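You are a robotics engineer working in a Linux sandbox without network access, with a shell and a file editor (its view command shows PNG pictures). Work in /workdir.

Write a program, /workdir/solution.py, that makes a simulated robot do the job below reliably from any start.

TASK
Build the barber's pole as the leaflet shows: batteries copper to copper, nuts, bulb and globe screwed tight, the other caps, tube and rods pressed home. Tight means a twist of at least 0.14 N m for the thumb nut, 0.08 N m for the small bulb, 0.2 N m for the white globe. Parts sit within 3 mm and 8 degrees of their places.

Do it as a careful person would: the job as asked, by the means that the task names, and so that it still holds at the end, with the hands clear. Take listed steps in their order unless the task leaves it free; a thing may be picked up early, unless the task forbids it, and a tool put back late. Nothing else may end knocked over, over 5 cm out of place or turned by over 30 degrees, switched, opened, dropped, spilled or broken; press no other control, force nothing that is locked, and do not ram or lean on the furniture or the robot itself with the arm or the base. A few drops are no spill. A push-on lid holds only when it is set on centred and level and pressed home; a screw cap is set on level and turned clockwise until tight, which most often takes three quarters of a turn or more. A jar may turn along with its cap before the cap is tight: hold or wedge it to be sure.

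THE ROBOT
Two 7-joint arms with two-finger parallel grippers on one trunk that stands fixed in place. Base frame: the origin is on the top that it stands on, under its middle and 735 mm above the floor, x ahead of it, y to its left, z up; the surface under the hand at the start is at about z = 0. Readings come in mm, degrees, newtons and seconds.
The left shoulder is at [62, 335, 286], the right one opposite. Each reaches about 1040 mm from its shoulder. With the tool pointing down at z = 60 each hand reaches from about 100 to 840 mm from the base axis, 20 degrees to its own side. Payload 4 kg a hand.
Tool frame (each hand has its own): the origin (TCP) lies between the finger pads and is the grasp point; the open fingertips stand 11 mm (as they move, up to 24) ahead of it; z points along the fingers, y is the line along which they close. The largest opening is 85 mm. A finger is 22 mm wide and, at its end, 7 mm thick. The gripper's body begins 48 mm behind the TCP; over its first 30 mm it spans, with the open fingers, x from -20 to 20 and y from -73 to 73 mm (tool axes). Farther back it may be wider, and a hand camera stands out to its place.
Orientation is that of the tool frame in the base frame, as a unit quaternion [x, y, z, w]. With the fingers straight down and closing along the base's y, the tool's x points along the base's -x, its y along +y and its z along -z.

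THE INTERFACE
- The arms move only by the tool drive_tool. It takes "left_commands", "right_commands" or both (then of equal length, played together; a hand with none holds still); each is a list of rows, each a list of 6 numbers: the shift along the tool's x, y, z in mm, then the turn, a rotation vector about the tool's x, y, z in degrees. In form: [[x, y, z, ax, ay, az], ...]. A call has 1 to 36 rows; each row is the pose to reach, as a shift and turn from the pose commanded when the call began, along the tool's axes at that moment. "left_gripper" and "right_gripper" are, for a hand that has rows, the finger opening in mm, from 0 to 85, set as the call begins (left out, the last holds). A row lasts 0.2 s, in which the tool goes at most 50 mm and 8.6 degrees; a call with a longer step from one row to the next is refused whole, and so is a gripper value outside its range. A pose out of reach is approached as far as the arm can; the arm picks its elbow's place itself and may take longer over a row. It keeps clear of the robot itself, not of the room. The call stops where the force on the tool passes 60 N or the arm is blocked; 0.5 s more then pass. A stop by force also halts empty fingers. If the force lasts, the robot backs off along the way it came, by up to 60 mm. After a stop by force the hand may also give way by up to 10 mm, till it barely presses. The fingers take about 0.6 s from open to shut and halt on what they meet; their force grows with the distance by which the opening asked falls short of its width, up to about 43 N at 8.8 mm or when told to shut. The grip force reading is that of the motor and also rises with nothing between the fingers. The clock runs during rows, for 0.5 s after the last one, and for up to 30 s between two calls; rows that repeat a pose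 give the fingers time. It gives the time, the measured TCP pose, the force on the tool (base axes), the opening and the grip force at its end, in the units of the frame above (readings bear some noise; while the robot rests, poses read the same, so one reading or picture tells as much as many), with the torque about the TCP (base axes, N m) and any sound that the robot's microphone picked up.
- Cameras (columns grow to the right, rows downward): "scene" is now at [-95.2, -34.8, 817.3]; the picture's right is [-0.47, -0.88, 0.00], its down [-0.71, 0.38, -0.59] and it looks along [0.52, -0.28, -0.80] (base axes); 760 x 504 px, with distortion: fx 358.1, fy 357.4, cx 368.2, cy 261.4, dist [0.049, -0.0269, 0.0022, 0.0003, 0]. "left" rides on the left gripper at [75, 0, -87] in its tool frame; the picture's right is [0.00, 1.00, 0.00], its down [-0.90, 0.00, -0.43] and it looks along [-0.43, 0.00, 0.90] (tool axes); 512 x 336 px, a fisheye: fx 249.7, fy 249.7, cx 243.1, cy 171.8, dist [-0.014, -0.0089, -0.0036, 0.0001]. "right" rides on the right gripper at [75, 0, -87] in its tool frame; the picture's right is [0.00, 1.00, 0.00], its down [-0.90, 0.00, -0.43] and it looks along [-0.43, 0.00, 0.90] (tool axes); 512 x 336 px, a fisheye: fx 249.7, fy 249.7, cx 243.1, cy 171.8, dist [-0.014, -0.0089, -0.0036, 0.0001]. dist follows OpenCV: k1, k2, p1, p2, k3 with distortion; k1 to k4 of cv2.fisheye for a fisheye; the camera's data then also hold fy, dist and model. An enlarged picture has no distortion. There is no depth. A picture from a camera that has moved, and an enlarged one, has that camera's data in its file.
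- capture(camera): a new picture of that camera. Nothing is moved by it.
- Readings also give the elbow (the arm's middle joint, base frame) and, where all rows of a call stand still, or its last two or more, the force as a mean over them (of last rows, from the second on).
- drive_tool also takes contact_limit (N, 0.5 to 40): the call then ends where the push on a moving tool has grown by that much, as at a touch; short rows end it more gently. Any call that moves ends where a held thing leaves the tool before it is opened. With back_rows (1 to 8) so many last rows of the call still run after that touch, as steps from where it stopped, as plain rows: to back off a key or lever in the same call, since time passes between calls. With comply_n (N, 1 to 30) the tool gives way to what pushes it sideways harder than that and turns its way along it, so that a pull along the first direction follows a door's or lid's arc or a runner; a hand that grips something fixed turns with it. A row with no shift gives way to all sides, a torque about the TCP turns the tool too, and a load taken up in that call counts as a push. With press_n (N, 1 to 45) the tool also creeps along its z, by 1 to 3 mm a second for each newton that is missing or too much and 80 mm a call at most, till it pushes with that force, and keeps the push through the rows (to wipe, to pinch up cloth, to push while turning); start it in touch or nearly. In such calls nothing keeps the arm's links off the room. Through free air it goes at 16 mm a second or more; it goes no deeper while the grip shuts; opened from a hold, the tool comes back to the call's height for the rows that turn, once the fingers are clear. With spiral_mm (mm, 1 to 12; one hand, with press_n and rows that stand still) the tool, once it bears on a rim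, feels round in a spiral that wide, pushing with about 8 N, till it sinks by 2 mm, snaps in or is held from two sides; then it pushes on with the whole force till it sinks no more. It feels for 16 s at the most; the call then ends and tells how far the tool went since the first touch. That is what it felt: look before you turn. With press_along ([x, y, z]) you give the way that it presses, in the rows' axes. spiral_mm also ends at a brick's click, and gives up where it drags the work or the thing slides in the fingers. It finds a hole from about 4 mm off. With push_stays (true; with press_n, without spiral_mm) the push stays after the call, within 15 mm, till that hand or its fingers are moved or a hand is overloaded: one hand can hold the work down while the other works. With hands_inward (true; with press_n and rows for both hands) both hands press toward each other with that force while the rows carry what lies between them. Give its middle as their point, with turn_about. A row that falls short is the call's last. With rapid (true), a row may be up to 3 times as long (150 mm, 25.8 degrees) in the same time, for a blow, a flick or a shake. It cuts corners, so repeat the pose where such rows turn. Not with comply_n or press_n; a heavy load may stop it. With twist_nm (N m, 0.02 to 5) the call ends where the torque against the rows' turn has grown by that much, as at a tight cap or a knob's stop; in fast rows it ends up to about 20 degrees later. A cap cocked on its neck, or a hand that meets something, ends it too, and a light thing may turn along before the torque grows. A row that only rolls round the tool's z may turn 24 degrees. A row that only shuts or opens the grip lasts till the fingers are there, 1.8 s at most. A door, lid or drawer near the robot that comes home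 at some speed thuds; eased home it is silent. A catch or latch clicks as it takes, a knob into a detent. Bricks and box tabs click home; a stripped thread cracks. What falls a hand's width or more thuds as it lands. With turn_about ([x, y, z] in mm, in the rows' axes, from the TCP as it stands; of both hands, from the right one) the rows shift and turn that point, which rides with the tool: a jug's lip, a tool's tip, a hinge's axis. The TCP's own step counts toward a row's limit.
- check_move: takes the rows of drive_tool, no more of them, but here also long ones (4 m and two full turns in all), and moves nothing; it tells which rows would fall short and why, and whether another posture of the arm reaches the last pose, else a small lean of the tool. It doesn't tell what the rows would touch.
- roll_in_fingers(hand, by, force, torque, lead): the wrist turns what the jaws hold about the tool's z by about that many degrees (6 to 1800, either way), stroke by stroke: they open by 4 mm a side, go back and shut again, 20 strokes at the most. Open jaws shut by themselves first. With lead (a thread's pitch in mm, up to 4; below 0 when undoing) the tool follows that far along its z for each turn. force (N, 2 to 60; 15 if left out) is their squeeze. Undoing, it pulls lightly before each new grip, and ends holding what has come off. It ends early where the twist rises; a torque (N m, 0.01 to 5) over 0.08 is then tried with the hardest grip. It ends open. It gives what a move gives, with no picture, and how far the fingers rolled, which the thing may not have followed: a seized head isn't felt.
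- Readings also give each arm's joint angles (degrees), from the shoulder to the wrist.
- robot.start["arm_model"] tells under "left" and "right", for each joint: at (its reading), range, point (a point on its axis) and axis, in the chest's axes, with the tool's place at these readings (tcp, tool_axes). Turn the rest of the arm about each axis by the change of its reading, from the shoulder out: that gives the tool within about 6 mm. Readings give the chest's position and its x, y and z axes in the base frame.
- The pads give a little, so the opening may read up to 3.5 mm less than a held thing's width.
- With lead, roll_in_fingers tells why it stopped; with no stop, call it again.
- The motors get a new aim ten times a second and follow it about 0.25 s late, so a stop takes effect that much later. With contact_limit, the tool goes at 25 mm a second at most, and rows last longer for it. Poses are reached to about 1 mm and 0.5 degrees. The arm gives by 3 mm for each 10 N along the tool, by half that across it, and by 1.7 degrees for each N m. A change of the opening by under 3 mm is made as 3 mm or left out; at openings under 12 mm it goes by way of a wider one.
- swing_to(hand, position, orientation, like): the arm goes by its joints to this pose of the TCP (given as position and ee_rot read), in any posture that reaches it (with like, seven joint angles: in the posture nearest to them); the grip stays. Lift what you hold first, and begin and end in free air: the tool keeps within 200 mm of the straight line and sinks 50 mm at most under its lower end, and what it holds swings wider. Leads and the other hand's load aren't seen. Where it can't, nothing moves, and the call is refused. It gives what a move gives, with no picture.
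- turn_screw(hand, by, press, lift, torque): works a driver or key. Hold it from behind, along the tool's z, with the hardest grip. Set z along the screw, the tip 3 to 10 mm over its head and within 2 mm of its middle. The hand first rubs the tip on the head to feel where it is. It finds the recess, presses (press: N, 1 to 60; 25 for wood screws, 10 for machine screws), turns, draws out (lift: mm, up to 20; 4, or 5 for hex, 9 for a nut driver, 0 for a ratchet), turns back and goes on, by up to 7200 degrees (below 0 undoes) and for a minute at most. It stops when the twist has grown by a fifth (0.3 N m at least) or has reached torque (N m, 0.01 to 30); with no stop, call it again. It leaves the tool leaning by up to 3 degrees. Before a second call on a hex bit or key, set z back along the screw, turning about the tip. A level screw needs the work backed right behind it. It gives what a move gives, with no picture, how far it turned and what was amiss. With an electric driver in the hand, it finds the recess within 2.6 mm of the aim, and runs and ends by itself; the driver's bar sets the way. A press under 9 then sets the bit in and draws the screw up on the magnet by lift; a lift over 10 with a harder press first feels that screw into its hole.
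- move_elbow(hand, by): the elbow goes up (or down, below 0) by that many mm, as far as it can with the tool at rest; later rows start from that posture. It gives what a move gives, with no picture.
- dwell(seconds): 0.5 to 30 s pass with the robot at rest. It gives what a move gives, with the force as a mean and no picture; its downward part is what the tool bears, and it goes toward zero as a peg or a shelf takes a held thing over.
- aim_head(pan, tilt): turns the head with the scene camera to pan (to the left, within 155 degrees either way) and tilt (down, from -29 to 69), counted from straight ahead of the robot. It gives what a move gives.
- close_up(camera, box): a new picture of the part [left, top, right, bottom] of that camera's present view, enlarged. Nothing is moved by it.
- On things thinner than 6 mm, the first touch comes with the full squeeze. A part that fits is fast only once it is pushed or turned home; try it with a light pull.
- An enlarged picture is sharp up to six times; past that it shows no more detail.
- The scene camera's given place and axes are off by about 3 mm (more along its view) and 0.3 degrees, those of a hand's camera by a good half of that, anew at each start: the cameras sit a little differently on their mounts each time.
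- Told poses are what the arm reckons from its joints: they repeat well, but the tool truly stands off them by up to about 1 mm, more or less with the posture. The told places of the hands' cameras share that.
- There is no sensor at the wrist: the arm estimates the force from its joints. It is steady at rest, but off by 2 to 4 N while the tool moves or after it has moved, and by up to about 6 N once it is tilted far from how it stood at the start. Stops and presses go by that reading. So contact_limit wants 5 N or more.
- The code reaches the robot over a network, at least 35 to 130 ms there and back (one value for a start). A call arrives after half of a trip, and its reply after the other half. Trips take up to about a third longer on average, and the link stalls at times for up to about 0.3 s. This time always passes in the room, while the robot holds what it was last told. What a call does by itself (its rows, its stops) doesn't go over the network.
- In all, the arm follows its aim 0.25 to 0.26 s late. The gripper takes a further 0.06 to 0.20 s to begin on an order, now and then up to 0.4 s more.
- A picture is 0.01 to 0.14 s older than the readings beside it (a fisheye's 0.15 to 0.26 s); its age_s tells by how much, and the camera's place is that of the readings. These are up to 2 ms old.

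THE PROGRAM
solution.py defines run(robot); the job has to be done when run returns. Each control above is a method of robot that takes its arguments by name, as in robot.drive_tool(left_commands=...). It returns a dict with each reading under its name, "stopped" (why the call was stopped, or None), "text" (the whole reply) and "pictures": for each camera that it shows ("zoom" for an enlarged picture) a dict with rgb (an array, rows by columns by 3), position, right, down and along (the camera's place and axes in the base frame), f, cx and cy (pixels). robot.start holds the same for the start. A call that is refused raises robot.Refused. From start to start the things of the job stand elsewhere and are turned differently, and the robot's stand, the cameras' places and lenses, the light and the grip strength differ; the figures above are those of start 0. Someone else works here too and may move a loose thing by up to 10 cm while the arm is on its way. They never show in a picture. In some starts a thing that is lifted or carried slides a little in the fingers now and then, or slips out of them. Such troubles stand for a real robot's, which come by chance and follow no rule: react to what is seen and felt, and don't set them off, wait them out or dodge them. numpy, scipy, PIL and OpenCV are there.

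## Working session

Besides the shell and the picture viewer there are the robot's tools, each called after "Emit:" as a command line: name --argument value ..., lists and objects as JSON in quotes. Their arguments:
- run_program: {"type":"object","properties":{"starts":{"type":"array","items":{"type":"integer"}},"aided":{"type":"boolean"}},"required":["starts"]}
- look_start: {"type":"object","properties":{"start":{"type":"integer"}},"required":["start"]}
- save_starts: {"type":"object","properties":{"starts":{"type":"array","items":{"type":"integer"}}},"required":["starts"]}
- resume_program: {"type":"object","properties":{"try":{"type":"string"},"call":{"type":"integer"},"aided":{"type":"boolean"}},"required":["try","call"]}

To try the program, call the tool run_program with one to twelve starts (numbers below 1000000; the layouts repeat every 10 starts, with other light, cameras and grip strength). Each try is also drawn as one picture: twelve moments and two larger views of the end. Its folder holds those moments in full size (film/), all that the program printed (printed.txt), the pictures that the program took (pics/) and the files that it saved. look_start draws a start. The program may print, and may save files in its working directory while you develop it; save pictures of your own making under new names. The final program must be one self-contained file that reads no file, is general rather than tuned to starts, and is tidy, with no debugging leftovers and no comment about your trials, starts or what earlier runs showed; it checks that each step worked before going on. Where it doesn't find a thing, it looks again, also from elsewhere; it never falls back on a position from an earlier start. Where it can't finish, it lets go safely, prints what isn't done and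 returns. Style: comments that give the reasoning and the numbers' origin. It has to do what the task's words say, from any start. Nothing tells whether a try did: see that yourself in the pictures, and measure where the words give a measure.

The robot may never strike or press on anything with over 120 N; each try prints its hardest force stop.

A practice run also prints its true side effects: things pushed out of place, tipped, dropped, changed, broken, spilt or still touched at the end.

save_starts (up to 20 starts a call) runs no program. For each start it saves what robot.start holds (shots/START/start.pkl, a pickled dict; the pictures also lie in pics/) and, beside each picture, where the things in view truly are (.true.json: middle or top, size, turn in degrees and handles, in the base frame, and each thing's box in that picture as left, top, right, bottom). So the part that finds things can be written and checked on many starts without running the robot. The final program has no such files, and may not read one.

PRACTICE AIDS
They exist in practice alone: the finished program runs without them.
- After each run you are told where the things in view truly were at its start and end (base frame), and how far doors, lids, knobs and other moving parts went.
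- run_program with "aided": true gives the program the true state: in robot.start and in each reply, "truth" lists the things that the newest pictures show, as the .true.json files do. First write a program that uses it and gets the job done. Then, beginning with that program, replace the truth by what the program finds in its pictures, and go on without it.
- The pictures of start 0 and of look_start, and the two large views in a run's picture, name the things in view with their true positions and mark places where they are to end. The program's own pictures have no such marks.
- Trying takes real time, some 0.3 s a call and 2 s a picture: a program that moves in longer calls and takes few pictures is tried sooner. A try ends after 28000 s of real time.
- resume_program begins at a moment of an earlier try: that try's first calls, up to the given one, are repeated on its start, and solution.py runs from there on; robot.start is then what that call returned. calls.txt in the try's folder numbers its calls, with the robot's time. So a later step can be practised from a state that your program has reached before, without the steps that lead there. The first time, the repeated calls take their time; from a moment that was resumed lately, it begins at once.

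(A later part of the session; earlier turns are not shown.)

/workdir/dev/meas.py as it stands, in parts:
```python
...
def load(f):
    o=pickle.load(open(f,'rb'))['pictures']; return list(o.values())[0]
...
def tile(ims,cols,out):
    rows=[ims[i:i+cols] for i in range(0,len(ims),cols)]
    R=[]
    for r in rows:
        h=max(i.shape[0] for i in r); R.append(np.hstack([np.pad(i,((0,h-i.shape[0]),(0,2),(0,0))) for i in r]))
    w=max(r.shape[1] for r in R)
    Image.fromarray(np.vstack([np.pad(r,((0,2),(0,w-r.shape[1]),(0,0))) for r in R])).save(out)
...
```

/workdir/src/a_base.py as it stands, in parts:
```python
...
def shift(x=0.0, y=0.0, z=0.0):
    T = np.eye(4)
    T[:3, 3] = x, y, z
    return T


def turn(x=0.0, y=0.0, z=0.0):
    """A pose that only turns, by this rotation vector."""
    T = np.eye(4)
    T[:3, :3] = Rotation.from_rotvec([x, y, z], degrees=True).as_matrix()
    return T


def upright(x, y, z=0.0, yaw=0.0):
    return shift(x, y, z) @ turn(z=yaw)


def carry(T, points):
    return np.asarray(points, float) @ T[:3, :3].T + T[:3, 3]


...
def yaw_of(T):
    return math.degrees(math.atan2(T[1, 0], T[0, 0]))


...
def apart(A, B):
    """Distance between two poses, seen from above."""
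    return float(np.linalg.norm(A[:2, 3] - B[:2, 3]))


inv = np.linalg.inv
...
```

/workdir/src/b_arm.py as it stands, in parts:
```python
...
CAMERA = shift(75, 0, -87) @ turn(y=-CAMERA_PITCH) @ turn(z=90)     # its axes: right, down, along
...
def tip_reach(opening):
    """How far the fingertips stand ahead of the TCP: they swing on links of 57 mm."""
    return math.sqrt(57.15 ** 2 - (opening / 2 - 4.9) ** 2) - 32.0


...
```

View /workdir/pics/a.png

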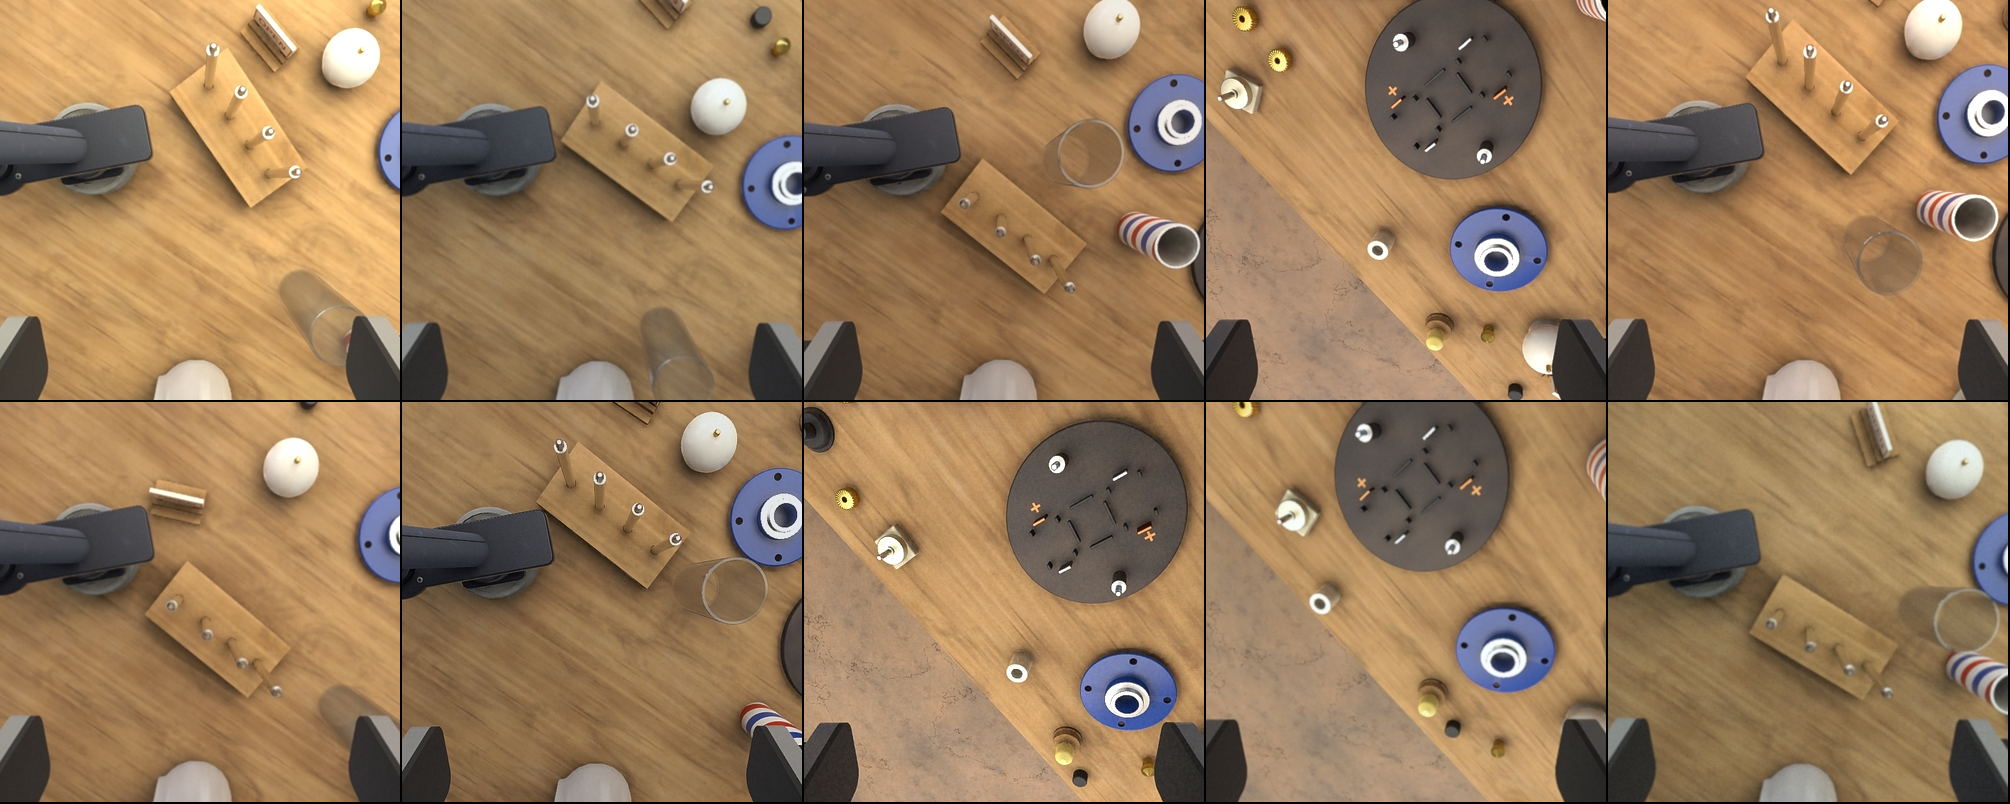

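```bash
cd /workdir; cat > src/c_shapes.py <<'E'

# ----------------------------------------------------------------------------- shapes

class Lathe:
    """A turned body.  The profile is a closed line of (radius, height) that runs out along
    the underside, up the outside and back in."""

    def __init__(self, profile, at=None):
        self.profile = np.array(profile, float)
        self.at = np.eye(4) if at is None else at
        self.low = self.profile[:, 1].min()
        cells = np.round((self.profile - [0, self.low]) * 8).astype(np.int32) + 1
        self.section = cv2.fillPoly(np.zeros(cells.max(0)[::-1] + 2, np.uint8), [cells], 1)

    def inside(self, points):
        local = carry(inv(self.at), points)
        rows, columns = self.section.shape
        row = np.clip((local[..., 2] - self.low) * 8 + 1.5, 0, rows - 1).astype(int)
        column = np.minimum(np.hypot(local[..., 0], local[..., 1]) * 8 + 1.5, columns - 1).astype(int)
        return self.section[row, column] > 0

    def edges(self, eye, spacing):
        """Points and directions of its corners and of its outline as seen from the eye."""
        eye = carry(inv(self.at), eye)
        sides = np.roll(self.profile, -1, 0) - self.profile
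        normals = sides[:, ::-1] * [1, -1] / np.linalg.norm(sides, axis=1)[:, None]
        found = []
        for (r, z), side, normal, before in zip(self.profile, sides, normals, np.roll(normals, 1, 0)):
            if r > 0:
                angle = np.linspace(0, 2 * np.pi, int(np.clip(6.3 * r / spacing, 12, 90)), endpoint=False)
                c, s = np.cos(angle), np.sin(angle)
                sight = np.c_[eye[0] * c + eye[1] * s - r, np.full(len(c), eye[2] - z)]
                front, front_before = sight @ normal > 0, sight @ before > 0
                sharp = normal @ before < 0.87      # a bend under 30 degrees shows no line
                shown = (front != front_before) | (sharp & front)
                found.append(np.c_[r * c, r * s, z + 0 * c, -s, c, 0 * c][shown])
            lean = normal[0] * math.hypot(eye[0], eye[1])
            grazing = (normal[0] * r - normal[1] * (eye[2] - z)) / lean if lean > 1e-6 else 2
            if abs(grazing) < 1:
                count = int(np.clip(np.linalg.norm(side) / spacing, 1, 30))
                along = [r, z] + np.outer((np.arange(count) + 0.5) / count, side)
                for sign in (-1, 1):
                    angle = math.atan2(eye[1], eye[0]) + sign * math.acos(grazing)
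                    lift = np.array([[math.cos(angle), math.sin(angle), 0], [0, 0, 1]])
                    found.append(np.c_[along @ lift, np.tile(side @ lift, (count, 1))])
        found = np.vstack(found)
        return carry(self.at, found[:, :3]), found[:, 3:] @ self.at[:3, :3].T


class Block:
    """A box, given by two opposite corners."""

    def __init__(self, low, high, at=None):
        self.corners = np.array([low, high], float)
        self.at = np.eye(4) if at is None else at

    def inside(self, points):
        local = carry(inv(self.at), points)
        return np.all((local > self.corners[0]) & (local < self.corners[1]), axis=-1)

    def edges(self, eye, spacing):
        eye = carry(inv(self.at), eye)
        front = [eye < self.corners[0], eye > self.corners[1]]
        found = [np.zeros((0, 6))]
        for axis, i, j in itertools.product(range(3), (0, 1), (0, 1)):
            a, b = (axis + 1) % 3, (axis + 2) % 3
            low, high = self.corners[:, axis]
            if front[i][a] or front[j][b]:
                count = int(np.clip((high - low) / spacing, 1, 30))
                edge = np.zeros((count, 6))
                edge[:, axis] = low + (high - low) * (np.arange(count) + 1) / (count + 1)
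                edge[:, a], edge[:, b], edge[:, 3 + axis] = self.corners[i, a], self.corners[j, b], 1
                found.append(edge)
        found = np.vstack(found)
        return carry(self.at, found[:, :3]), found[:, 3:] @ self.at[:3, :3].T


def post(radius, low, high, x=0.0, y=0.0, bore=0.0):
    return Lathe([(bore, low), (radius, low), (radius, high), (bore, high)], shift(x, y))


def hidden(points, eye, bodies):
    """Which points lie behind one of the bodies.  The first 1.5 mm of a ray are left out, as
    it sets out from a surface; its steps grow, since only near things are thin."""
    toward = eye - points
    toward /= np.linalg.norm(toward, axis=1)[:, None]
    rays = points[:, None] + toward[:, None] * np.geomspace(1.5, 120, 40)[:, None]
    behind = np.zeros(len(points), bool)
    for body in bodies:
        behind |= body.inside(rays).any(axis=1)
    return behind


def seen_edges(bodies, eye, spacing, screens=()):
    """The edges of the bodies that neither they nor the screens hide from the eye."""
    points, directions = map(np.vstack, zip(*(body.edges(eye, spacing) for body in bodies)))
    directions /= np.linalg.norm(directions, axis=1)[:, None]
    # Set out from just beside the edge, on either side: an outline is hidden on one side only.
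    beside = np.cross(directions, eye - points)
    beside *= 0.3 / (np.linalg.norm(beside, axis=1)[:, None] + 1e-9)
    everything = list(bodies) + list(screens)
    shown = ~(hidden(points + beside, eye, everything) & hidden(points - beside, eye, everything))
    return points[shown], directions[shown]

E
cat > src/e_vision.py <<'E'

# ----------------------------------------------------------------------------- seeing

# Colours as ranges of: brightness, red over green, blue over green.  All are logarithms,
# counted from the table's wood in the same picture, which takes out exposure and tint.
COLOURS = {
    "wood": ((-0.45, 0.35), (-0.08, 0.10), (-0.14, 0.10)),
    "dark": ((-9.0, -0.25), (-0.50, -0.05), (0.15, 0.75)),
    "black": ((-9.0, -0.8), (-9.0, 9.0), (-9.0, 9.0)),
    "white": ((0.12, 9.0), (-0.45, -0.10), (0.13, 0.70)),
    "grey": ((-0.9, 9.0), (-0.55, -0.07), (0.13, 0.80)),
    "glass": ((-0.5, 0.4), (-0.30, 0.03), (0.02, 0.50)),
    "red": ((-9.0, 0.30), (0.18, 9.0), (0.15, 9.0)),
    "blue": ((-9.0, 0.35), (-9.0, -0.28), (0.55, 9.0)),
    "copper": ((-1.2, 0.55), (0.13, 1.0), (-1.2, 0.10)),
    "brass": ((-0.9, 9.0), (-0.30, 0.22), (-9.0, -0.13)),
    "yellow": ((0.15, 9.0), (-0.35, -0.09), (-0.45, 0.13)),
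}


def sample(image, uv):
    uv = np.asarray(uv, np.float32)
    flat = uv.reshape(-1, uv.shape[-2], 2)
    values = cv2.remap(image, flat[..., 0], flat[..., 1], cv2.INTER_LINEAR, borderMode=cv2.BORDER_REPLICATE)
    return values.reshape(uv.shape[:-1] + image.shape[2:])


class View:
    """An enlarged picture, and where it was taken from."""

    def __init__(self, picture, mount, opening=85.0):
        self.told = shift(*picture["position"])
        axes = np.c_[picture["right"], picture["down"], picture["along"]]
        self.told[:3, :3] = Rotation.from_matrix(axes).as_matrix()
        self.camera = self.told @ mount
        self.focal, self.centre = picture["f"], np.array([picture["cx"], picture["cy"]])
        self.size = np.array(picture["rgb"].shape[1::-1])
        self.opening = opening
        self.rgb = picture["rgb"]
        rgb = cv2.GaussianBlur(picture["rgb"].astype(np.float32), (0, 0), 0.8)
        logs = np.log(rgb + 4)
        tones = np.dstack([logs[..., 1], logs[..., 0] - logs[..., 1], logs[..., 2] - logs[..., 1]])
        wood = tones[(abs(tones[..., 1] - 0.26) < 0.13) & (abs(tones[..., 2] + 0.44) < 0.16) & (logs[..., 1] > 4.2)]
        # With no table in the picture, take the wood as it usually comes out.
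        self.tones = tones - (np.median(wood, axis=0) if len(wood) > 8000 else np.float32([4.95, 0.25, -0.41]))
        self.shades = np.log(rgb + 40)      # even grain in light and dark places
        self.slopes = [cv2.Sobel(self.shades, -1, *order, ksize=3) / 8 for order in ((1, 0), (0, 1))]

    @property
    def eye(self):
        return self.camera[:3, 3]

    def project(self, points, camera=None):
        local = carry(inv(self.camera if camera is None else camera), points)
        return self.centre + self.focal * local[..., :2] / np.maximum(local[..., 2:], 1)

    def holds(self, uv):
        return np.all((uv > 3) & (uv < self.size - 4), axis=-1)

    def pixel(self, point):
        """The size of a pixel at this point."""
        return carry(inv(self.camera), point)[2] / self.focal

    def fingers(self, frame):
        """The two fingers as blocks in the given frame: 22 mm wide, and thick toward their roots."""
        tool = inv(frame) @ self.told @ inv(CAMERA)
        return [Block((-12, self.opening / 2 + 0.6, -60), (12, self.opening / 2 + 16, tip_reach(self.opening) + 1),
                      tool @ turn(z=side)) for side in (0, 180)]

    def is_colour(self, name, uv):
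        low, high = np.array(COLOURS[name], np.float32).T
        tones = sample(self.tones, uv)
        return np.clip(np.minimum(tones - low, high - tones).min(axis=-1) / 0.08 + 0.5, 0, 1)

    def trace(self, points, directions, reach):
        """Looks across each expected edge, up to reach pixels to either side.  Gives the
        pixel where the edge lies, the direction across it, and how clear it is (0 to 1)."""
        uv = self.project(points)
        along = self.project(points + 0.1 * directions) - uv
        along /= np.linalg.norm(along, axis=1)[:, None] + 1e-9
        across = along[:, ::-1] * [1, -1]
        steps = np.arange(-math.ceil(reach) - 0.5, math.ceil(reach) + 0.6, 0.5)
        line = uv[:, None] + across[:, None] * steps[:, None]
        gx, gy = (sample(slope, line) for slope in self.slopes)
        steep, askew = (np.linalg.norm(gx * d[:, None, :1] + gy * d[:, None, 1:], axis=2) for d in (across, along))
        peak = (steep[:, 1:-1] >= steep[:, :-2]) & (steep[:, 1:-1] > steep[:, 2:])
        edge = np.maximum(steep - 1.5 * askew, 0)[:, 1:-1] * peak
        clear = edge ** 2 / (edge ** 2 + FAINT ** 2)
        best = np.argmax(clear * edge ** 0.25 * np.exp(-(steps[1:-1] / reach) ** 2), axis=1)
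        row = np.arange(len(uv))
        a, b, c = (steep[row, best + k] for k in range(3))
        offset = steps[best + 1] + 0.25 * np.clip((a - c) / np.minimum(a - 2 * b + c, -1e-9), -1, 1)
        return uv + across * offset[:, None], across, clear[row, best] * self.holds(uv)


FAINT = 0.012       # change of shade per pixel at which an edge counts half: twice the grain


def misses(view, points, traced, camera=None):
    """How many pixels the points lie off their traced edges, weighted by how clear those are."""
    uv, across, clear = traced
    return np.sum((view.project(points, camera) - uv) * across, axis=1) * clear


def fit(view, bodies, pose, free, reach, screens=()):
    """Moves the bodies from pose till their edges lie on the picture's.  free(values) is the
    motion that is allowed, in their own frame; reach is how far off they may be at first.
    Returns the pose and the share of the edges that the picture bears out."""
    pixel = view.pixel(pose[:3, 3])
    points, directions = seen_edges(bodies, carry(inv(pose), view.eye), max(3 * pixel, 0.8),
                                    list(screens) + view.fingers(pose))
    if view.holds(view.project(carry(pose, points))).sum() < 12:
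        return pose, 0.0
    count = free.__code__.co_argcount
    for span in np.geomspace(max(reach / pixel, 2), 2, 5):
        traced = view.trace(carry(pose, points), directions @ pose[:3, :3].T, span)
        solved = least_squares(
            lambda values: np.r_[misses(view, carry(pose @ free(*values), points), traced), 0.3 * values],
            np.zeros(count), loss="soft_l1", f_scale=0.25 * span, max_nfev=6)
        pose = pose @ free(*solved.x)
    placed = carry(pose, points)
    uv, across, clear = view.trace(placed, directions @ pose[:3, :3].T, 2.5)
    off = np.linalg.norm(view.project(placed) - uv, axis=1) / max(0.9, 0.4 / pixel)
    inside = view.holds(view.project(placed))
    return pose, float(np.sum(clear * np.exp(-0.5 * off ** 2)) / max(inside.sum(), 0.7 * len(points)))


def sliding(x, y):
    return shift(x, y)


def sliding_and_turning(x, y, yaw):
    return upright(x, y, 0, yaw)


def colour_match(view, part, pose):
    """How well the worst of the part's coloured patches shows at this pose (0 to 1)."""
    return min((float(view.is_colour(name, view.project(carry(pose, points))).mean())
                for name, points in part.patches), default=1.0)


def rough_places(view, part, centre, radius, count):
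    """Likely poses of a standing part near centre, best first.  The picture is laid flat at the
    height of the part's outline, and the outline and its colours are slid over it."""
    cell = max(view.pixel([*centre, part.level]), radius / 200, 0.5)
    rim = math.ceil((part.radius + 10) / cell)
    ticks = np.arange(-math.ceil(radius / cell) - rim, math.ceil(radius / cell) + rim + 1) * cell
    x, y = np.meshgrid(centre[0] + ticks, centre[1] + ticks)
    uv = view.project(np.dstack([x, y, np.full_like(x, part.level)]))
    inside = view.holds(uv)
    flat = sample(cv2.GaussianBlur(view.shades, (0, 0), 0.4 * cell / view.pixel([*centre, part.level])), uv)
    gx, gy = (cv2.Sobel(flat, -1, *order, ksize=3) / 8 for order in ((1, 0), (0, 1)))
    # Twice the edges' angle, so that light-to-dark and dark-to-light count alike.
    weight = cv2.erode(np.float32(inside), None) / ((gx * gx + gy * gy).sum(axis=2) + (1.5 * FAINT) ** 2)
    layers = {name: view.is_colour(name, uv) * inside for name, _ in part.patches}
    layers.update(cos=(gx * gx - gy * gy).sum(axis=2) * weight, sin=2 * (gx * gy).sum(axis=2) * weight)
    layers = {name: cv2.GaussianBlur(np.float32(layer), (0, 0), 0.7) for name, layer in layers.items()}

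    def gather(name, points, weights):
        kernel = np.zeros((2 * rim + 1, 2 * rim + 1), np.float32)
        cells = np.round(points[:, :2] / cell).astype(int) + rim
        np.add.at(kernel, (cells[:, 1], cells[:, 0]), weights / len(points))
        return cv2.matchTemplate(layers[name], kernel, cv2.TM_CCORR)

    points, directions = part.outline
    yaws = [0] if part.round else np.arange(0, part.period, 6)
    scores = []
    for yaw in yaws:
        angle = 2 * (np.arctan2(directions[:, 1], directions[:, 0]) + math.radians(yaw + 90))
        turned = carry(turn(z=yaw), points)
        score = gather("cos", turned, np.cos(angle)) + gather("sin", turned, np.sin(angle))
        for name, patch in part.patches:
            score = score * (0.2 + 0.8 * gather(name, carry(turn(z=yaw), patch), 1))
        scores.append(score)
    best, places = np.max(scores, axis=0), []
    for _ in range(count):
        row, column = np.unravel_index(np.argmax(best), best.shape)
        if best[row, column] < 0.08:
            break
        yaw = yaws[np.argmax([score[row, column] for score in scores])]
        places.append(upright(x[0, column + rim], y[row + rim, 0], part.rest, yaw))
        cv2.circle(best, (int(column), int(row)), int(max(0.6 * part.radius, 8) / cell), 0, -1)
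    return places


def best_yaw(view, part, pose):
    """Turns a round part till what stands on it lies on edges in the picture."""
    pixel = view.pixel(pose[:3, 3])
    points, directions = seen_edges(part.bodies[1:], np.array([0, 0, view.eye[2] - pose[2, 3]]), 3)
    tries = [pose @ turn(z=yaw) for yaw in np.arange(0, part.period, 1.5)]
    return max(tries, key=lambda T: view.trace(carry(T, points), directions @ T[:3, :3].T, 1 / pixel)[2].sum())


def search(view, part, centre, radius, count=4):
    """Where the part may stand within radius of centre: (score from 0 to 1, pose), best first."""
    found = []
    for pose in rough_places(view, part, centre, radius, count):
        if part.round:
            pose, score = fit(view, part.bodies[:1], pose, sliding, 2.5)
        if part.round and part.period:
            pose = best_yaw(view, part, pose)
        if part.period:
            pose, score = fit(view, part.bodies, pose, sliding_and_turning, 2.0)
        found.append((score * (0.25 + 0.75 * colour_match(view, part, pose)), pose))
    return sorted(found, key=lambda entry: -entry[0])

E
cat > src/d_parts.py <<'E'

# ----------------------------------------------------------------------------- the kit
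# Shapes were measured in enlarged pictures of the parts, to about 0.3 mm.

def band(inner, outer, z):
    """Points that cover a ring."""
    return np.array([(r * math.cos(a), r * math.sin(a), z) for r in np.linspace(inner, outer, 3)
                     for a in np.linspace(0, 2 * np.pi, 20, endpoint=False)])


def strip(x0, x1, y0, y1, z):
    return np.array([(x, y, z) for x in np.linspace(x0, x1, 8) for y in np.linspace(y0, y1, 4)])


class Part:
    """bodies: its shape, the main body first.  level: the height of its plainest outline from
    above.  patches: its colours.  period: the turn after which it looks the same (0: any).
    rest: how high it stands over the table as laid out."""

    def __init__(self, name, bodies, level, patches, period=0, rest=0.0, is_round=True):
        self.name, self.bodies, self.patches = name, bodies, patches
        self.level, self.period, self.rest, self.round = level + rest, period, rest, is_round
        points, directions = seen_edges(bodies[:1] if is_round else bodies, np.array([0, 0, 2000.0]), 1.5)
        near = (abs(points[:, 2] - level) < 14) & (abs(directions[:, 2]) < 0.5)
        self.outline = points[near], directions[near]
        self.radius = np.hypot(*points[:, :2].T).max()
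        self.height = points[:, 2].max()


STUD_X, BAY_Y, SOCKET_XY, PIN_Y, SLOT_Y = 64.0, 42.5, 32.5, 64.0, -64.0
FLOOR_Z, DECK_Z = 12.0, 35.0        # the tops of the foot's plate and of the cover
CORNERS = [(x * SOCKET_XY, y * SOCKET_XY) for x, y in ((1, 1), (-1, 1), (-1, -1), (1, -1))]

FOOT = Part("iron foot", [post(88, 0, FLOOR_Z)]
            + [Lathe([(0, 12), (7, 12), (7, 44), (3, 44), (3, 58), (2.2, 59), (0, 59)], shift(x)) for x in (-STUD_X, STUD_X)]
            + [Block((x - 1.25, y - 7, 12), (x + 1.25, y + 7, 30)) for x in (-26.8, 26.8) for y in (-BAY_Y, BAY_Y)],
            12, [("dark", band(20, 80, 12))], period=180)
COVER = Part("red cover", [Lathe([(5.5, 32), (82, 32), (82, 0), (85, 0), (85, DECK_Z), (26.5, DECK_Z), (26.5, 47),
                                  (23.5, 47), (23.5, DECK_Z), (5.5, DECK_Z)])]
             + [post(8.3, DECK_Z, 44, x, y, bore=5.3) for x, y in CORNERS]
             + [post(4, DECK_Z - 0.1, DECK_Z + 0.1, x) for x in (-STUD_X, STUD_X)]
             + [Block((-21.5, SLOT_Y + y - 1.3, DECK_Z), (21.5, SLOT_Y + y + 1.3, 44)) for y in (-4.3, 4.3)],
             DECK_Z, [("red", band(56, 80, DECK_Z))], period=360)
BATTERY = Part("battery", [Lathe([(0, -25), (13, -25), (13, 23.5), (0, 23.5)], shift(z=13) @ turn(y=90))], 13,
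               [("blue", strip(-20, 4, -9, 9, 20)), ("copper", strip(12, 21, -9, 9, 20))], period=360, rest=6, is_round=False)
MOTOR = Part("motor", [Lathe([(0, 12), (16.3, 12), (16.3, 22), (3, 22), (3, 47), (2.2, 48), (0, 48)]), Block((-20, -17, 0), (20, 17, 12))],
             22, [("grey", band(7, 14, 22))], period=180)
NUT = Part("thumb nut", [post(10.6, 0, 14, bore=3.1)], 14, [("brass", band(5, 9, 14)), ("black", band(0, 1.2, 14))])
KNOB = Part("switch cap", [post(9.7, 0, 15.5)], 15, [("dark", band(0, 7, 16)), ("wood", band(17, 19, 0))])
DISC = Part("drive disc", [Lathe([(0, 0), (21.5, 0), (21.5, 3), (18.5, 3), (18.5, 10), (16, 13), (8, 13), (8, 30), (0, 30)])], 3,
            [("dark", band(3, 16, 12))])
DRUM = Part("striped drum", [post(21, 0, 140, bore=19)], 140, [("white", band(19.7, 20.3, 140))])
TUBE = Part("clear tube", [post(29.5, 0, 160, bore=27)], 160, [("glass", band(27.8, 28.7, 160))])
ROD = Part("guard rod", [Lathe([(0, 0), (5, 0), (5, 159), (3.5, 159), (3.5, 167), (1.5, 172), (0, 172)])], 159,
           [("grey", band(3.5, 4.5, 159))], rest=6)
PLATE = Part("blue top plate", [Lathe([(0, 0), (26.5, 0), (26.5, 7), (56, 7), (56, 12), (25.5, 12), (25.5, 24), (18.3, 24), (18.3, 33),
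                                       (13.3, 33), (13.3, 12), (0, 12)])]
             + [post(4.3, 11.9, 12.1, x, y) for x, y in CORNERS], 12, [("blue", band(32, 52, 12))], period=90)
HOLDER = Part("lamp holder", [Lathe([(0, 0), (13, 0), (13, 33), (7, 33), (7, 21), (0, 21)])], 33, [("white", band(8.5, 11.5, 33))])
BULB = Part("bulb", [Lathe([(0, 0), (6.5, 0), (6.5, 12), (11.6, 20), (11.6, 36), (4, 45), (0, 45)])], 33,
            [("yellow", band(1, 9, 40))], rest=3)
GLOBE = Part("white globe", [Lathe([(0, 0), (22.7, 0)] + [(30.1 * math.cos(a), 31 + 30.1 * math.sin(a)) for a in np.radians(np.arange(-41, 86, 14))]
                                   + [(3, 61.1), (3, 69), (2.2, 70), (0, 70)])], 31, [("white", band(10, 22, 52))])
FINIAL = Part("brass finial", [Lathe([(0, 0), (7, 0), (7, 7.5), (5, 10.5), (8.9, 15), (8.9, 19.5), (1, 28.3), (0, 28.3)])], 19,
              [("brass", band(1, 7, 22))])
SIGN = Part("sign", [Block((-30, -2.5, 10), (30, 2.5, 40))], 40, [("white", strip(-26, 26, -0.8, 0.8, 40))], period=180, rest=5.5, is_round=False)

KIT = {FOOT: 1, BATTERY: 2, MOTOR: 1, COVER: 1, NUT: 2, KNOB: 1, DISC: 1, DRUM: 1, TUBE: 1, ROD: 4,
       PLATE: 1, HOLDER: 1, BULB: 1, GLOBE: 1, FINIAL: 1, SIGN: 1}

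E
cat > dev/S.py <<'E'
import glob,sys,pickle,json,time,os
sys.path.insert(0,'/workdir/dev')
for _f in sorted(glob.glob('/workdir/src/[a-y]_*.py')): exec(compile(open(_f).read(),_f,'exec'))
from PIL import Image
from meas import tile
TN={'iron pole foot':FOOT,'gear motor':MOTOR,'round battery':BATTERY,'red pole cover':COVER,'striped drum':DRUM,'open sign':SIGN,'thumb nut':NUT,'ribbed switch cap':KNOB,'drive disc':DISC,'clear tube':TUBE,'guard rod':ROD}
def truth(s):
    return [(TN[t['name']],np.array(t['centre']),t['yaw']) for t in json.load(open(f'/workdir/shots/{s%10}/pics/000_scene.true.json'))['things']]
def zl(f,mount=np.eye(4)):
    return View(pickle.load(open(f,'rb'))['pictures']['zoom'],mount)
def draw(view,bodies,pose,im=None,S=1,screens=()):
    if im is None: im=cv2.resize(view.rgb,None,fx=S,fy=S,interpolation=cv2.INTER_CUBIC)
    P,D=seen_edges(bodies,carry(inv(pose),view.eye),max(3*view.pixel(pose[:3,3]),.8),list(screens)+view.fingers(pose))
    for u in view.project(carry(pose,P)): cv2.circle(im,(int(((u[0]+.5)*S-.5)*16),int(((u[1]+.5)*S-.5)*16)),10,(0,255,0),-1,cv2.LINE_AA,4)
    return im
E
cat > dev/t1.py <<'E'
from S import *
d='/workdir/runs/004_start0/'
ims=[]
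for n,p,c in [('foot',FOOT,(446,-245)),('cover',COVER,(573,-418)),('bat',BATTERY,(667,-553)),('motor',MOTOR,(654,-217)),('nut1',NUT,(642,-294)),('cap',KNOB,(288,153)),('disc',DISC,(753,-405)),('drum',DRUM,(285,-300)),('tube',TUBE,(218,-218)),('blue',PLATE,(390,-65)),('socket',HOLDER,(546,-94)),('bulb',BULB,(441,45)),('finial',FINIAL,(348,101)),('globe',GLOBE,(303,48)),('sign',SIGN,(224,88))]:
    v=zl(d+n+'_top.pkl'); t=time.time()
    f=search(v,p,c,40)
    print(n,'%.2fs'%(time.time()-t),[(round(s,2),T[:2,3].round(2).tolist(),round(yaw_of(T),1),round(colour_match(v,p,T),2)) for s,T in f])
    if f: ims.append(draw(v,p.bodies,f[0][1]))
tile([cv2.resize(i,(400,400),interpolation=cv2.INTER_AREA) for i in ims],5,'/workdir/pics/a.png')
E
cd dev; python3 t1.py
```

```text
foot 0.29s [(0.55, [447.55, -244.54], 136.6, 0.93), (0.07, [405.94, -210.11], 51.6, 0.63)]
cover 0.27s [(0.45, [573.73, -417.81], 144.1, 0.93)]
bat 0.29s [(0.63, [657.0, -575.83], 149.1, 1.0), (0.6, [683.73, -530.81], 149.3, 0.87), (0.13, [671.55, -584.44], -30.5, 0.0), (0.1, [668.08, -557.32], 149.7, 0.25)]
motor 0.25s [(0.89, [657.1, -217.34], 118.3, 1.0), (0.19, [662.54, -227.28], 118.3, 0.78), (0.12, [651.98, -225.62], 57.2, 0.78), (0.1, [645.93, -220.05], 17.5, 0.65)]
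nut1 0.03s [(0.49, [643.53, -293.25], 0.0, 0.94)]
cap 0.06s [(0.66, [288.09, 153.21], 0.0, 1.0), (0.18, [284.2, 147.68], 0.0, 0.85), (0.16, [289.34, 147.5], 0.0, 0.86), (0.1, [280.04, 154.16], 0.0, 0.72)]
disc 0.10s [(0.93, [755.0, -405.35], 0.0, 1.0), (0.14, [749.87, -415.13], 0.0, 0.74), (0.13, [764.59, -399.92], 0.0, 0.83), (0.12, [744.07, -405.06], 0.0, 0.81)]
drum 0.03s [(0.82, [285.47, -298.92], 0.0, 1.0)]
tube 0.03s [(0.35, [219.77, -216.83], 0.0, 1.0)]
blue 0.10s [(0.73, [386.83, -68.56], 48.5, 1.0)]
socket 0.05s [(0.96, [539.65, -95.05], 0.0, 1.0), (0.13, [533.35, -97.71], 0.0, 0.33), (0.1, [539.4, -101.55], 0.0, 0.31)]
bulb 0.06s [(0.79, [440.75, 41.67], 0.0, 1.0), (0.2, [434.01, 44.94], 0.0, 0.71), (0.18, [443.63, 48.18], 0.0, 0.75), (0.15, [447.92, 42.42], 0.0, 0.73)]
finial 0.05s [(0.92, [344.47, 96.64], 0.0, 1.0), (0.13, [335.96, 98.5], 0.0, 0.45), (0.07, [338.95, 89.46], 0.0, 0.37)]
globe 0.04s [(0.93, [302.33, 43.56], 0.0, 1.0)]
sign 0.26s [(0.96, [223.46, 86.19], 123.0, 1.0), (0.45, [213.21, 101.95], 123.0, 0.74), (0.39, [235.12, 68.39], 123.1, 0.62), (0.28, [240.55, 59.96], 123.1, 0.5)]
```

View /workdir/pics/a.png

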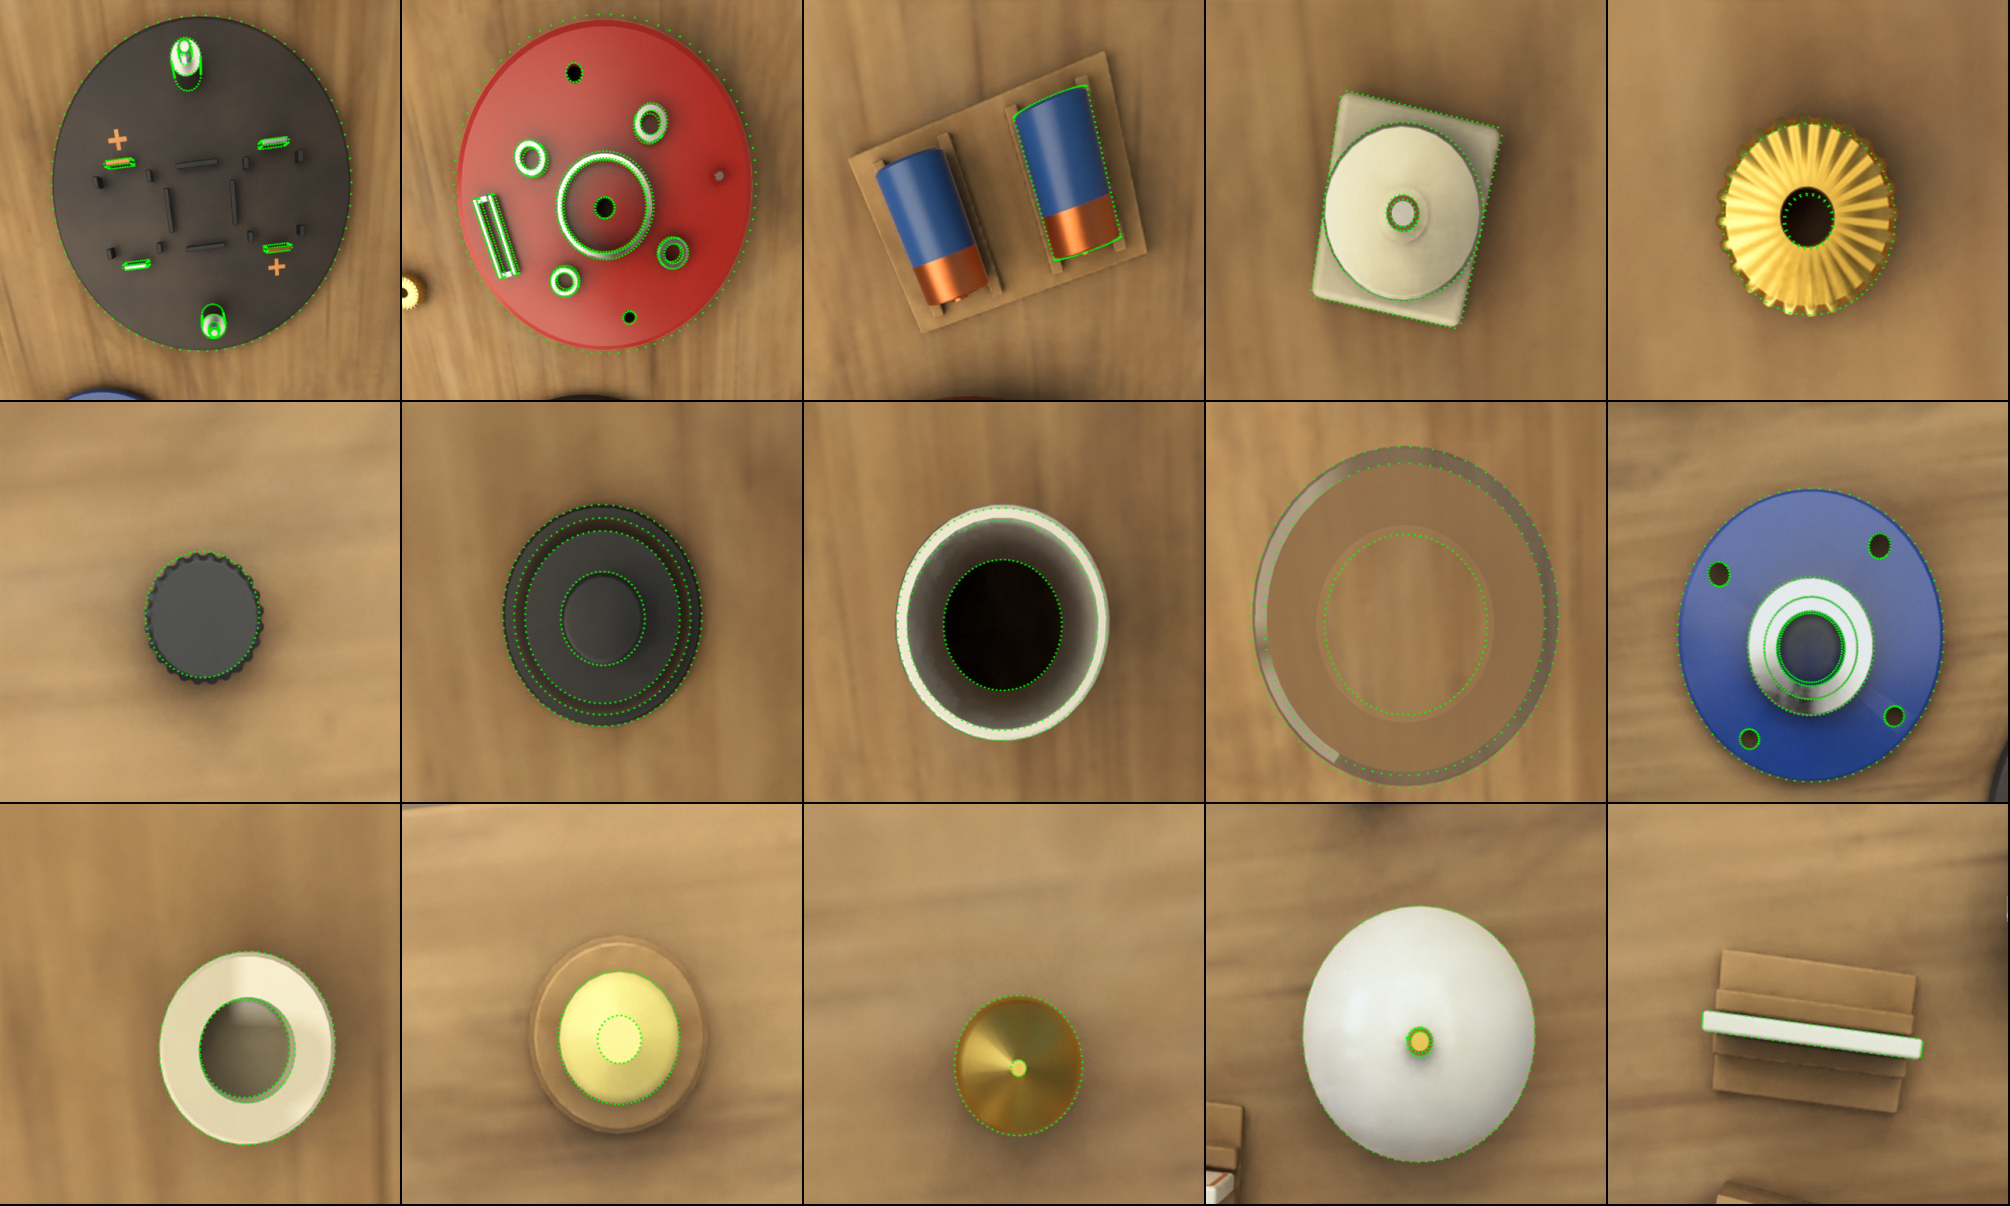

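```bash
cd /workdir/dev; cat > t2.py <<'E'
from S import *
ds=sys.argv[1:] or [f'007_start{s}' for s in (10,11,12,14,15,16,19)]
for d in ds:
    s=int(d.split('start')[1]); t=time.time()
    vs=[View(o['pictures']['zoom'],np.eye(4)) for o in pickle.load(open(f'/workdir/runs/{d}/survey.pkl','rb'))]
    tr=truth(s); line=[]
    for p,n in KIT.items():
        c=[]
        for v in vs: c+=search(v,p,v.eye[:2],0.6*(v.eye[2]-p.level)+10,n+2)
        c.sort(key=lambda e:-e[0]); keep=[]
        for sc,T in c:
            if all(apart(T,K)>max(p.radius,12) for _,K in keep): keep.append((sc,T))
        tt=[x for x in tr if x[0] is p]
        def tag(T):
            if not tt: return '(%d,%d)'%tuple(T[:2,3])
            e=min(np.linalg.norm(T[:2,3]-x[1][:2]) for x in tt)
            return '' if e<7 else 'X'
        line.append(p.name.split()[-1]+':'+','.join('%.2f%s'%(sc,tag(T) if tt or i==0 else '') for i,(sc,T) in enumerate(keep[:n+1])))
    print(d,'%.0fs'%(time.time()-t),' '.join(line),flush=True)
E
python3 t2.py
```

```text
007_start10 16s foot:0.66,0.21X battery:0.48,0.45,0.10X motor:0.70,0.36X cover:0.65,0.07X nut:0.75,0.13X,0.12X cap:0.84,0.29X disc:0.75,0.33X drum:0.80,0.48X tube:0.68,0.19X rod:0.61,0.58,0.37,0.31X,0.29X plate:0.77(387,-64),0.10 holder:0.90(536,-92),0.38 bulb:0.66(440,45),0.36 globe:0.87(301,46),0.28 finial:0.68(342,98),0.46 sign:0.85,0.52X
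007_start11 16s foot:0.63,0.19X battery:0.62,0.53,0.10X motor:0.77,0.32X cover:0.65,0.07X nut:0.69,0.13X,0.12X cap:0.85,0.27X disc:0.70,0.31X drum:0.76,0.44X tube:0.53,0.20X rod:0.46,0.42,0.30X,0.30X,0.30X plate:0.75(334,-97),0.12 holder:0.81(481,-85),0.35 bulb:0.74(388,0),0.38 globe:0.84(255,4),0.33 finial:0.62(338,57),0.59 sign:0.82,0.69X
007_start12 17s foot:0.62,0.20X battery:0.60,0.47,0.09X motor:0.76,0.37X cover:0.64,0.07X nut:0.67,0.24,0.12X cap:0.83,0.28X disc:0.69,0.32X drum:0.78,0.36X tube:0.58,0.27X rod:0.42X,0.32X,0.31X,0.30X,0.29X plate:0.75(324,-22),0.11 holder:0.86(434,28),0.37 bulb:0.82(393,80),0.35 globe:0.88(257,88),0.32 finial:0.79(315,132),0.52 sign:0.83X,0.79
007_start14 17s foot:0.69,0.19X battery:0.63,0.57,0.08X motor:0.72,0.34X cover:0.67,0.08X nut:0.61,0.55,0.14X cap:0.84,0.27X disc:0.71,0.33X drum:0.81,0.46X tube:0.68,0.17X rod:0.34X,0.31X,0.30X,0.29X,0.29X plate:0.80(326,-13),0.11 holder:0.85(486,-83),0.39 bulb:0.80(380,90),0.39 globe:0.89(271,84),0.30 finial:0.72(438,65),0.59 sign:0.81,0.62X
007_start15 17s foot:0.66,0.23X battery:0.57,0.56,0.10X motor:0.66,0.40X cover:0.63,0.07X nut:0.75,0.67,0.12X cap:0.83,0.27X disc:0.72,0.32X drum:0.76,0.46X tube:0.65,0.24X rod:0.36X,0.30X,0.30X,0.29X,0.28X plate:0.76(363,-38),0.12 holder:0.93(519,-61),0.34 bulb:0.83(444,51),0.40 globe:0.83(232,53),0.25 finial:0.62(406,99),0.48 sign:0.89,0.62X
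007_start16 17s foot:0.71,0.17X battery:0.65,0.61,0.09X motor:0.72,0.36X cover:0.70,0.08X nut:0.78,0.76,0.15X cap:0.88,0.31X disc:0.78,0.37X drum:0.87,0.48X tube:0.68,0.24X rod:0.35X,0.34X,0.33X,0.33X,0.33X plate:0.84(331,-14),0.09 holder:0.87(444,5),0.38 bulb:0.83(390,86),0.42 globe:0.91(255,76),0.25 finial:0.78(336,158),0.33 sign:0.73,0.69X
007_start19 17s foot:0.56,0.24X battery:0.57,0.55,0.08X motor:0.62,0.36X cover:0.57,0.06X nut:0.27,0.17,0.15X cap:0.85,0.29X disc:0.62,0.36X drum:0.72,0.35X tube:0.54,0.20X rod:0.32X,0.31X,0.31X,0.30X,0.26X plate:0.66(370,-63),0.11 holder:0.76(474,-99),0.31 bulb:0.79(425,56),0.38 globe:0.88(295,45),0.22 finial:0.62(458,6),0.60 sign:0.85,0.76X
```

```bash
cd /workdir/dev; cat > t3.py <<'E'
from S import *
ims=[]
def crop(v,P,w=24,S=3):
    u=v.project(np.array(P,float)); 
    return cv2.resize(cv2.getRectSubPix(v.rgb,(2*w,2*w),(float(u[0]),float(u[1]))),None,fx=S,fy=S,interpolation=cv2.INTER_CUBIC)
for s in (10,11,12,14,15,16,19):
    vs=[View(o['pictures']['zoom'],np.eye(4)) for o in pickle.load(open(f'/workdir/runs/007_start{s}/survey.pkl','rb'))]
    tr=truth(s); row=[]; txt=''
    for p,c,y in tr:
        if p in (ROD,NUT):
            P=np.array([c[0],c[1],p.level]); v=min(vs,key=lambda v:np.linalg.norm(v.project(P)-[256,200]))
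            row.append(crop(v,P))
            T,sc=fit(v,p.bodies,upright(c[0],c[1],p.rest),sliding,4)
            t=sample(v.tones,v.project(carry(T,p.patches[0][1])))
            txt+=' %s %.2f %s'%(p.name[-3:],sc,np.median(t,0).round(2))
    print(s,txt)
    for p in (ROD,SIGN,FINIAL):
        c=[]
        for v in vs: c+=[(sc,T,v) for sc,T in search(v,p,v.eye[:2],0.6*(v.eye[2]-p.level)+10,4)]
        c.sort(key=lambda e:-e[0])
        tt=[x[1][:2] for x in tr if x[0] is p] or [c[0][1][:2,3]]
        c=[e for e in c if min(np.linalg.norm(e[1][:2,3]-x) for x in tt)>12]
        row+=[crop(v,[*T[:2,3],p.level],36,2) for sc,T,v in c[:2]]
    ims+=row
tile(ims,12,'/workdir/pics/a.png')
E
python3 t3.py
```

```text
10  nut 0.80 [ 0.39 -0.21 -0.03] nut 0.68 [ 0.37 -0.2  -0.1 ] rod 0.62 [ 0.34 -0.21  0.34] rod 0.55 [ 0.35 -0.21  0.32] rod 0.59 [ 0.36 -0.21  0.33] rod 0.56 [ 0.33 -0.19  0.32]
11  nut 0.77 [ 0.47 -0.18 -0.05] nut 0.66 [ 0.41 -0.16 -0.16] rod 0.47 [ 0.37 -0.16  0.29] rod 0.43 [ 0.43 -0.17  0.3 ] rod 0.41 [ 0.4  -0.17  0.3 ] rod 0.54 [ 0.42 -0.18  0.31]
12  nut 0.61 [ 0.4  -0.17 -0.12] nut 0.64 [ 0.52 -0.22  0.06] rod 0.37 [ 0.04 -0.12  0.24] rod 0.39 [ 0.02 -0.09  0.19] rod 0.53 [ 0.01 -0.09  0.19] rod 0.54 [ 0.  -0.1  0.2]
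14  nut 0.64 [ 0.56 -0.24 -0.  ] nut 0.69 [ 0.19 -0.06 -0.34] rod 0.62 [ 0.46 -0.23  0.32] rod 0.62 [ 0.45 -0.22  0.32] rod 0.61 [ 0.46 -0.22  0.31] rod 0.39 [-0.04 -0.09  0.2 ]
15  nut 0.76 [ 0.51 -0.21 -0.1 ] nut 0.67 [ 0.53 -0.22 -0.06] rod 0.38 [-0.3  -0.03  0.11] rod 0.35 [-0.12 -0.02  0.08] rod 0.40 [-0.04 -0.06  0.14] rod 0.55 [ 0.04 -0.11  0.2 ]
16  nut 0.83 [ 0.48 -0.18 -0.08] nut 0.20 [-0.12 -0.07 -0.07] rod 0.47 [ 0.13 -0.09  0.17] rod 0.47 [ 0.23 -0.01 -0.  ] rod 0.61 [ 0.45 -0.17  0.29] rod 0.62 [ 0.45 -0.18  0.3 ]
19  nut 0.31 [ 0.   -0.1  -0.07] nut 0.33 [-0.05 -0.05 -0.35] rod 0.32 [-0.1  -0.04  0.11] rod 0.40 [ 0.03 -0.09  0.19] rod 0.41 [-0.02 -0.08  0.17] rod 0.46 [-0.07 -0.09  0.2 ]
```

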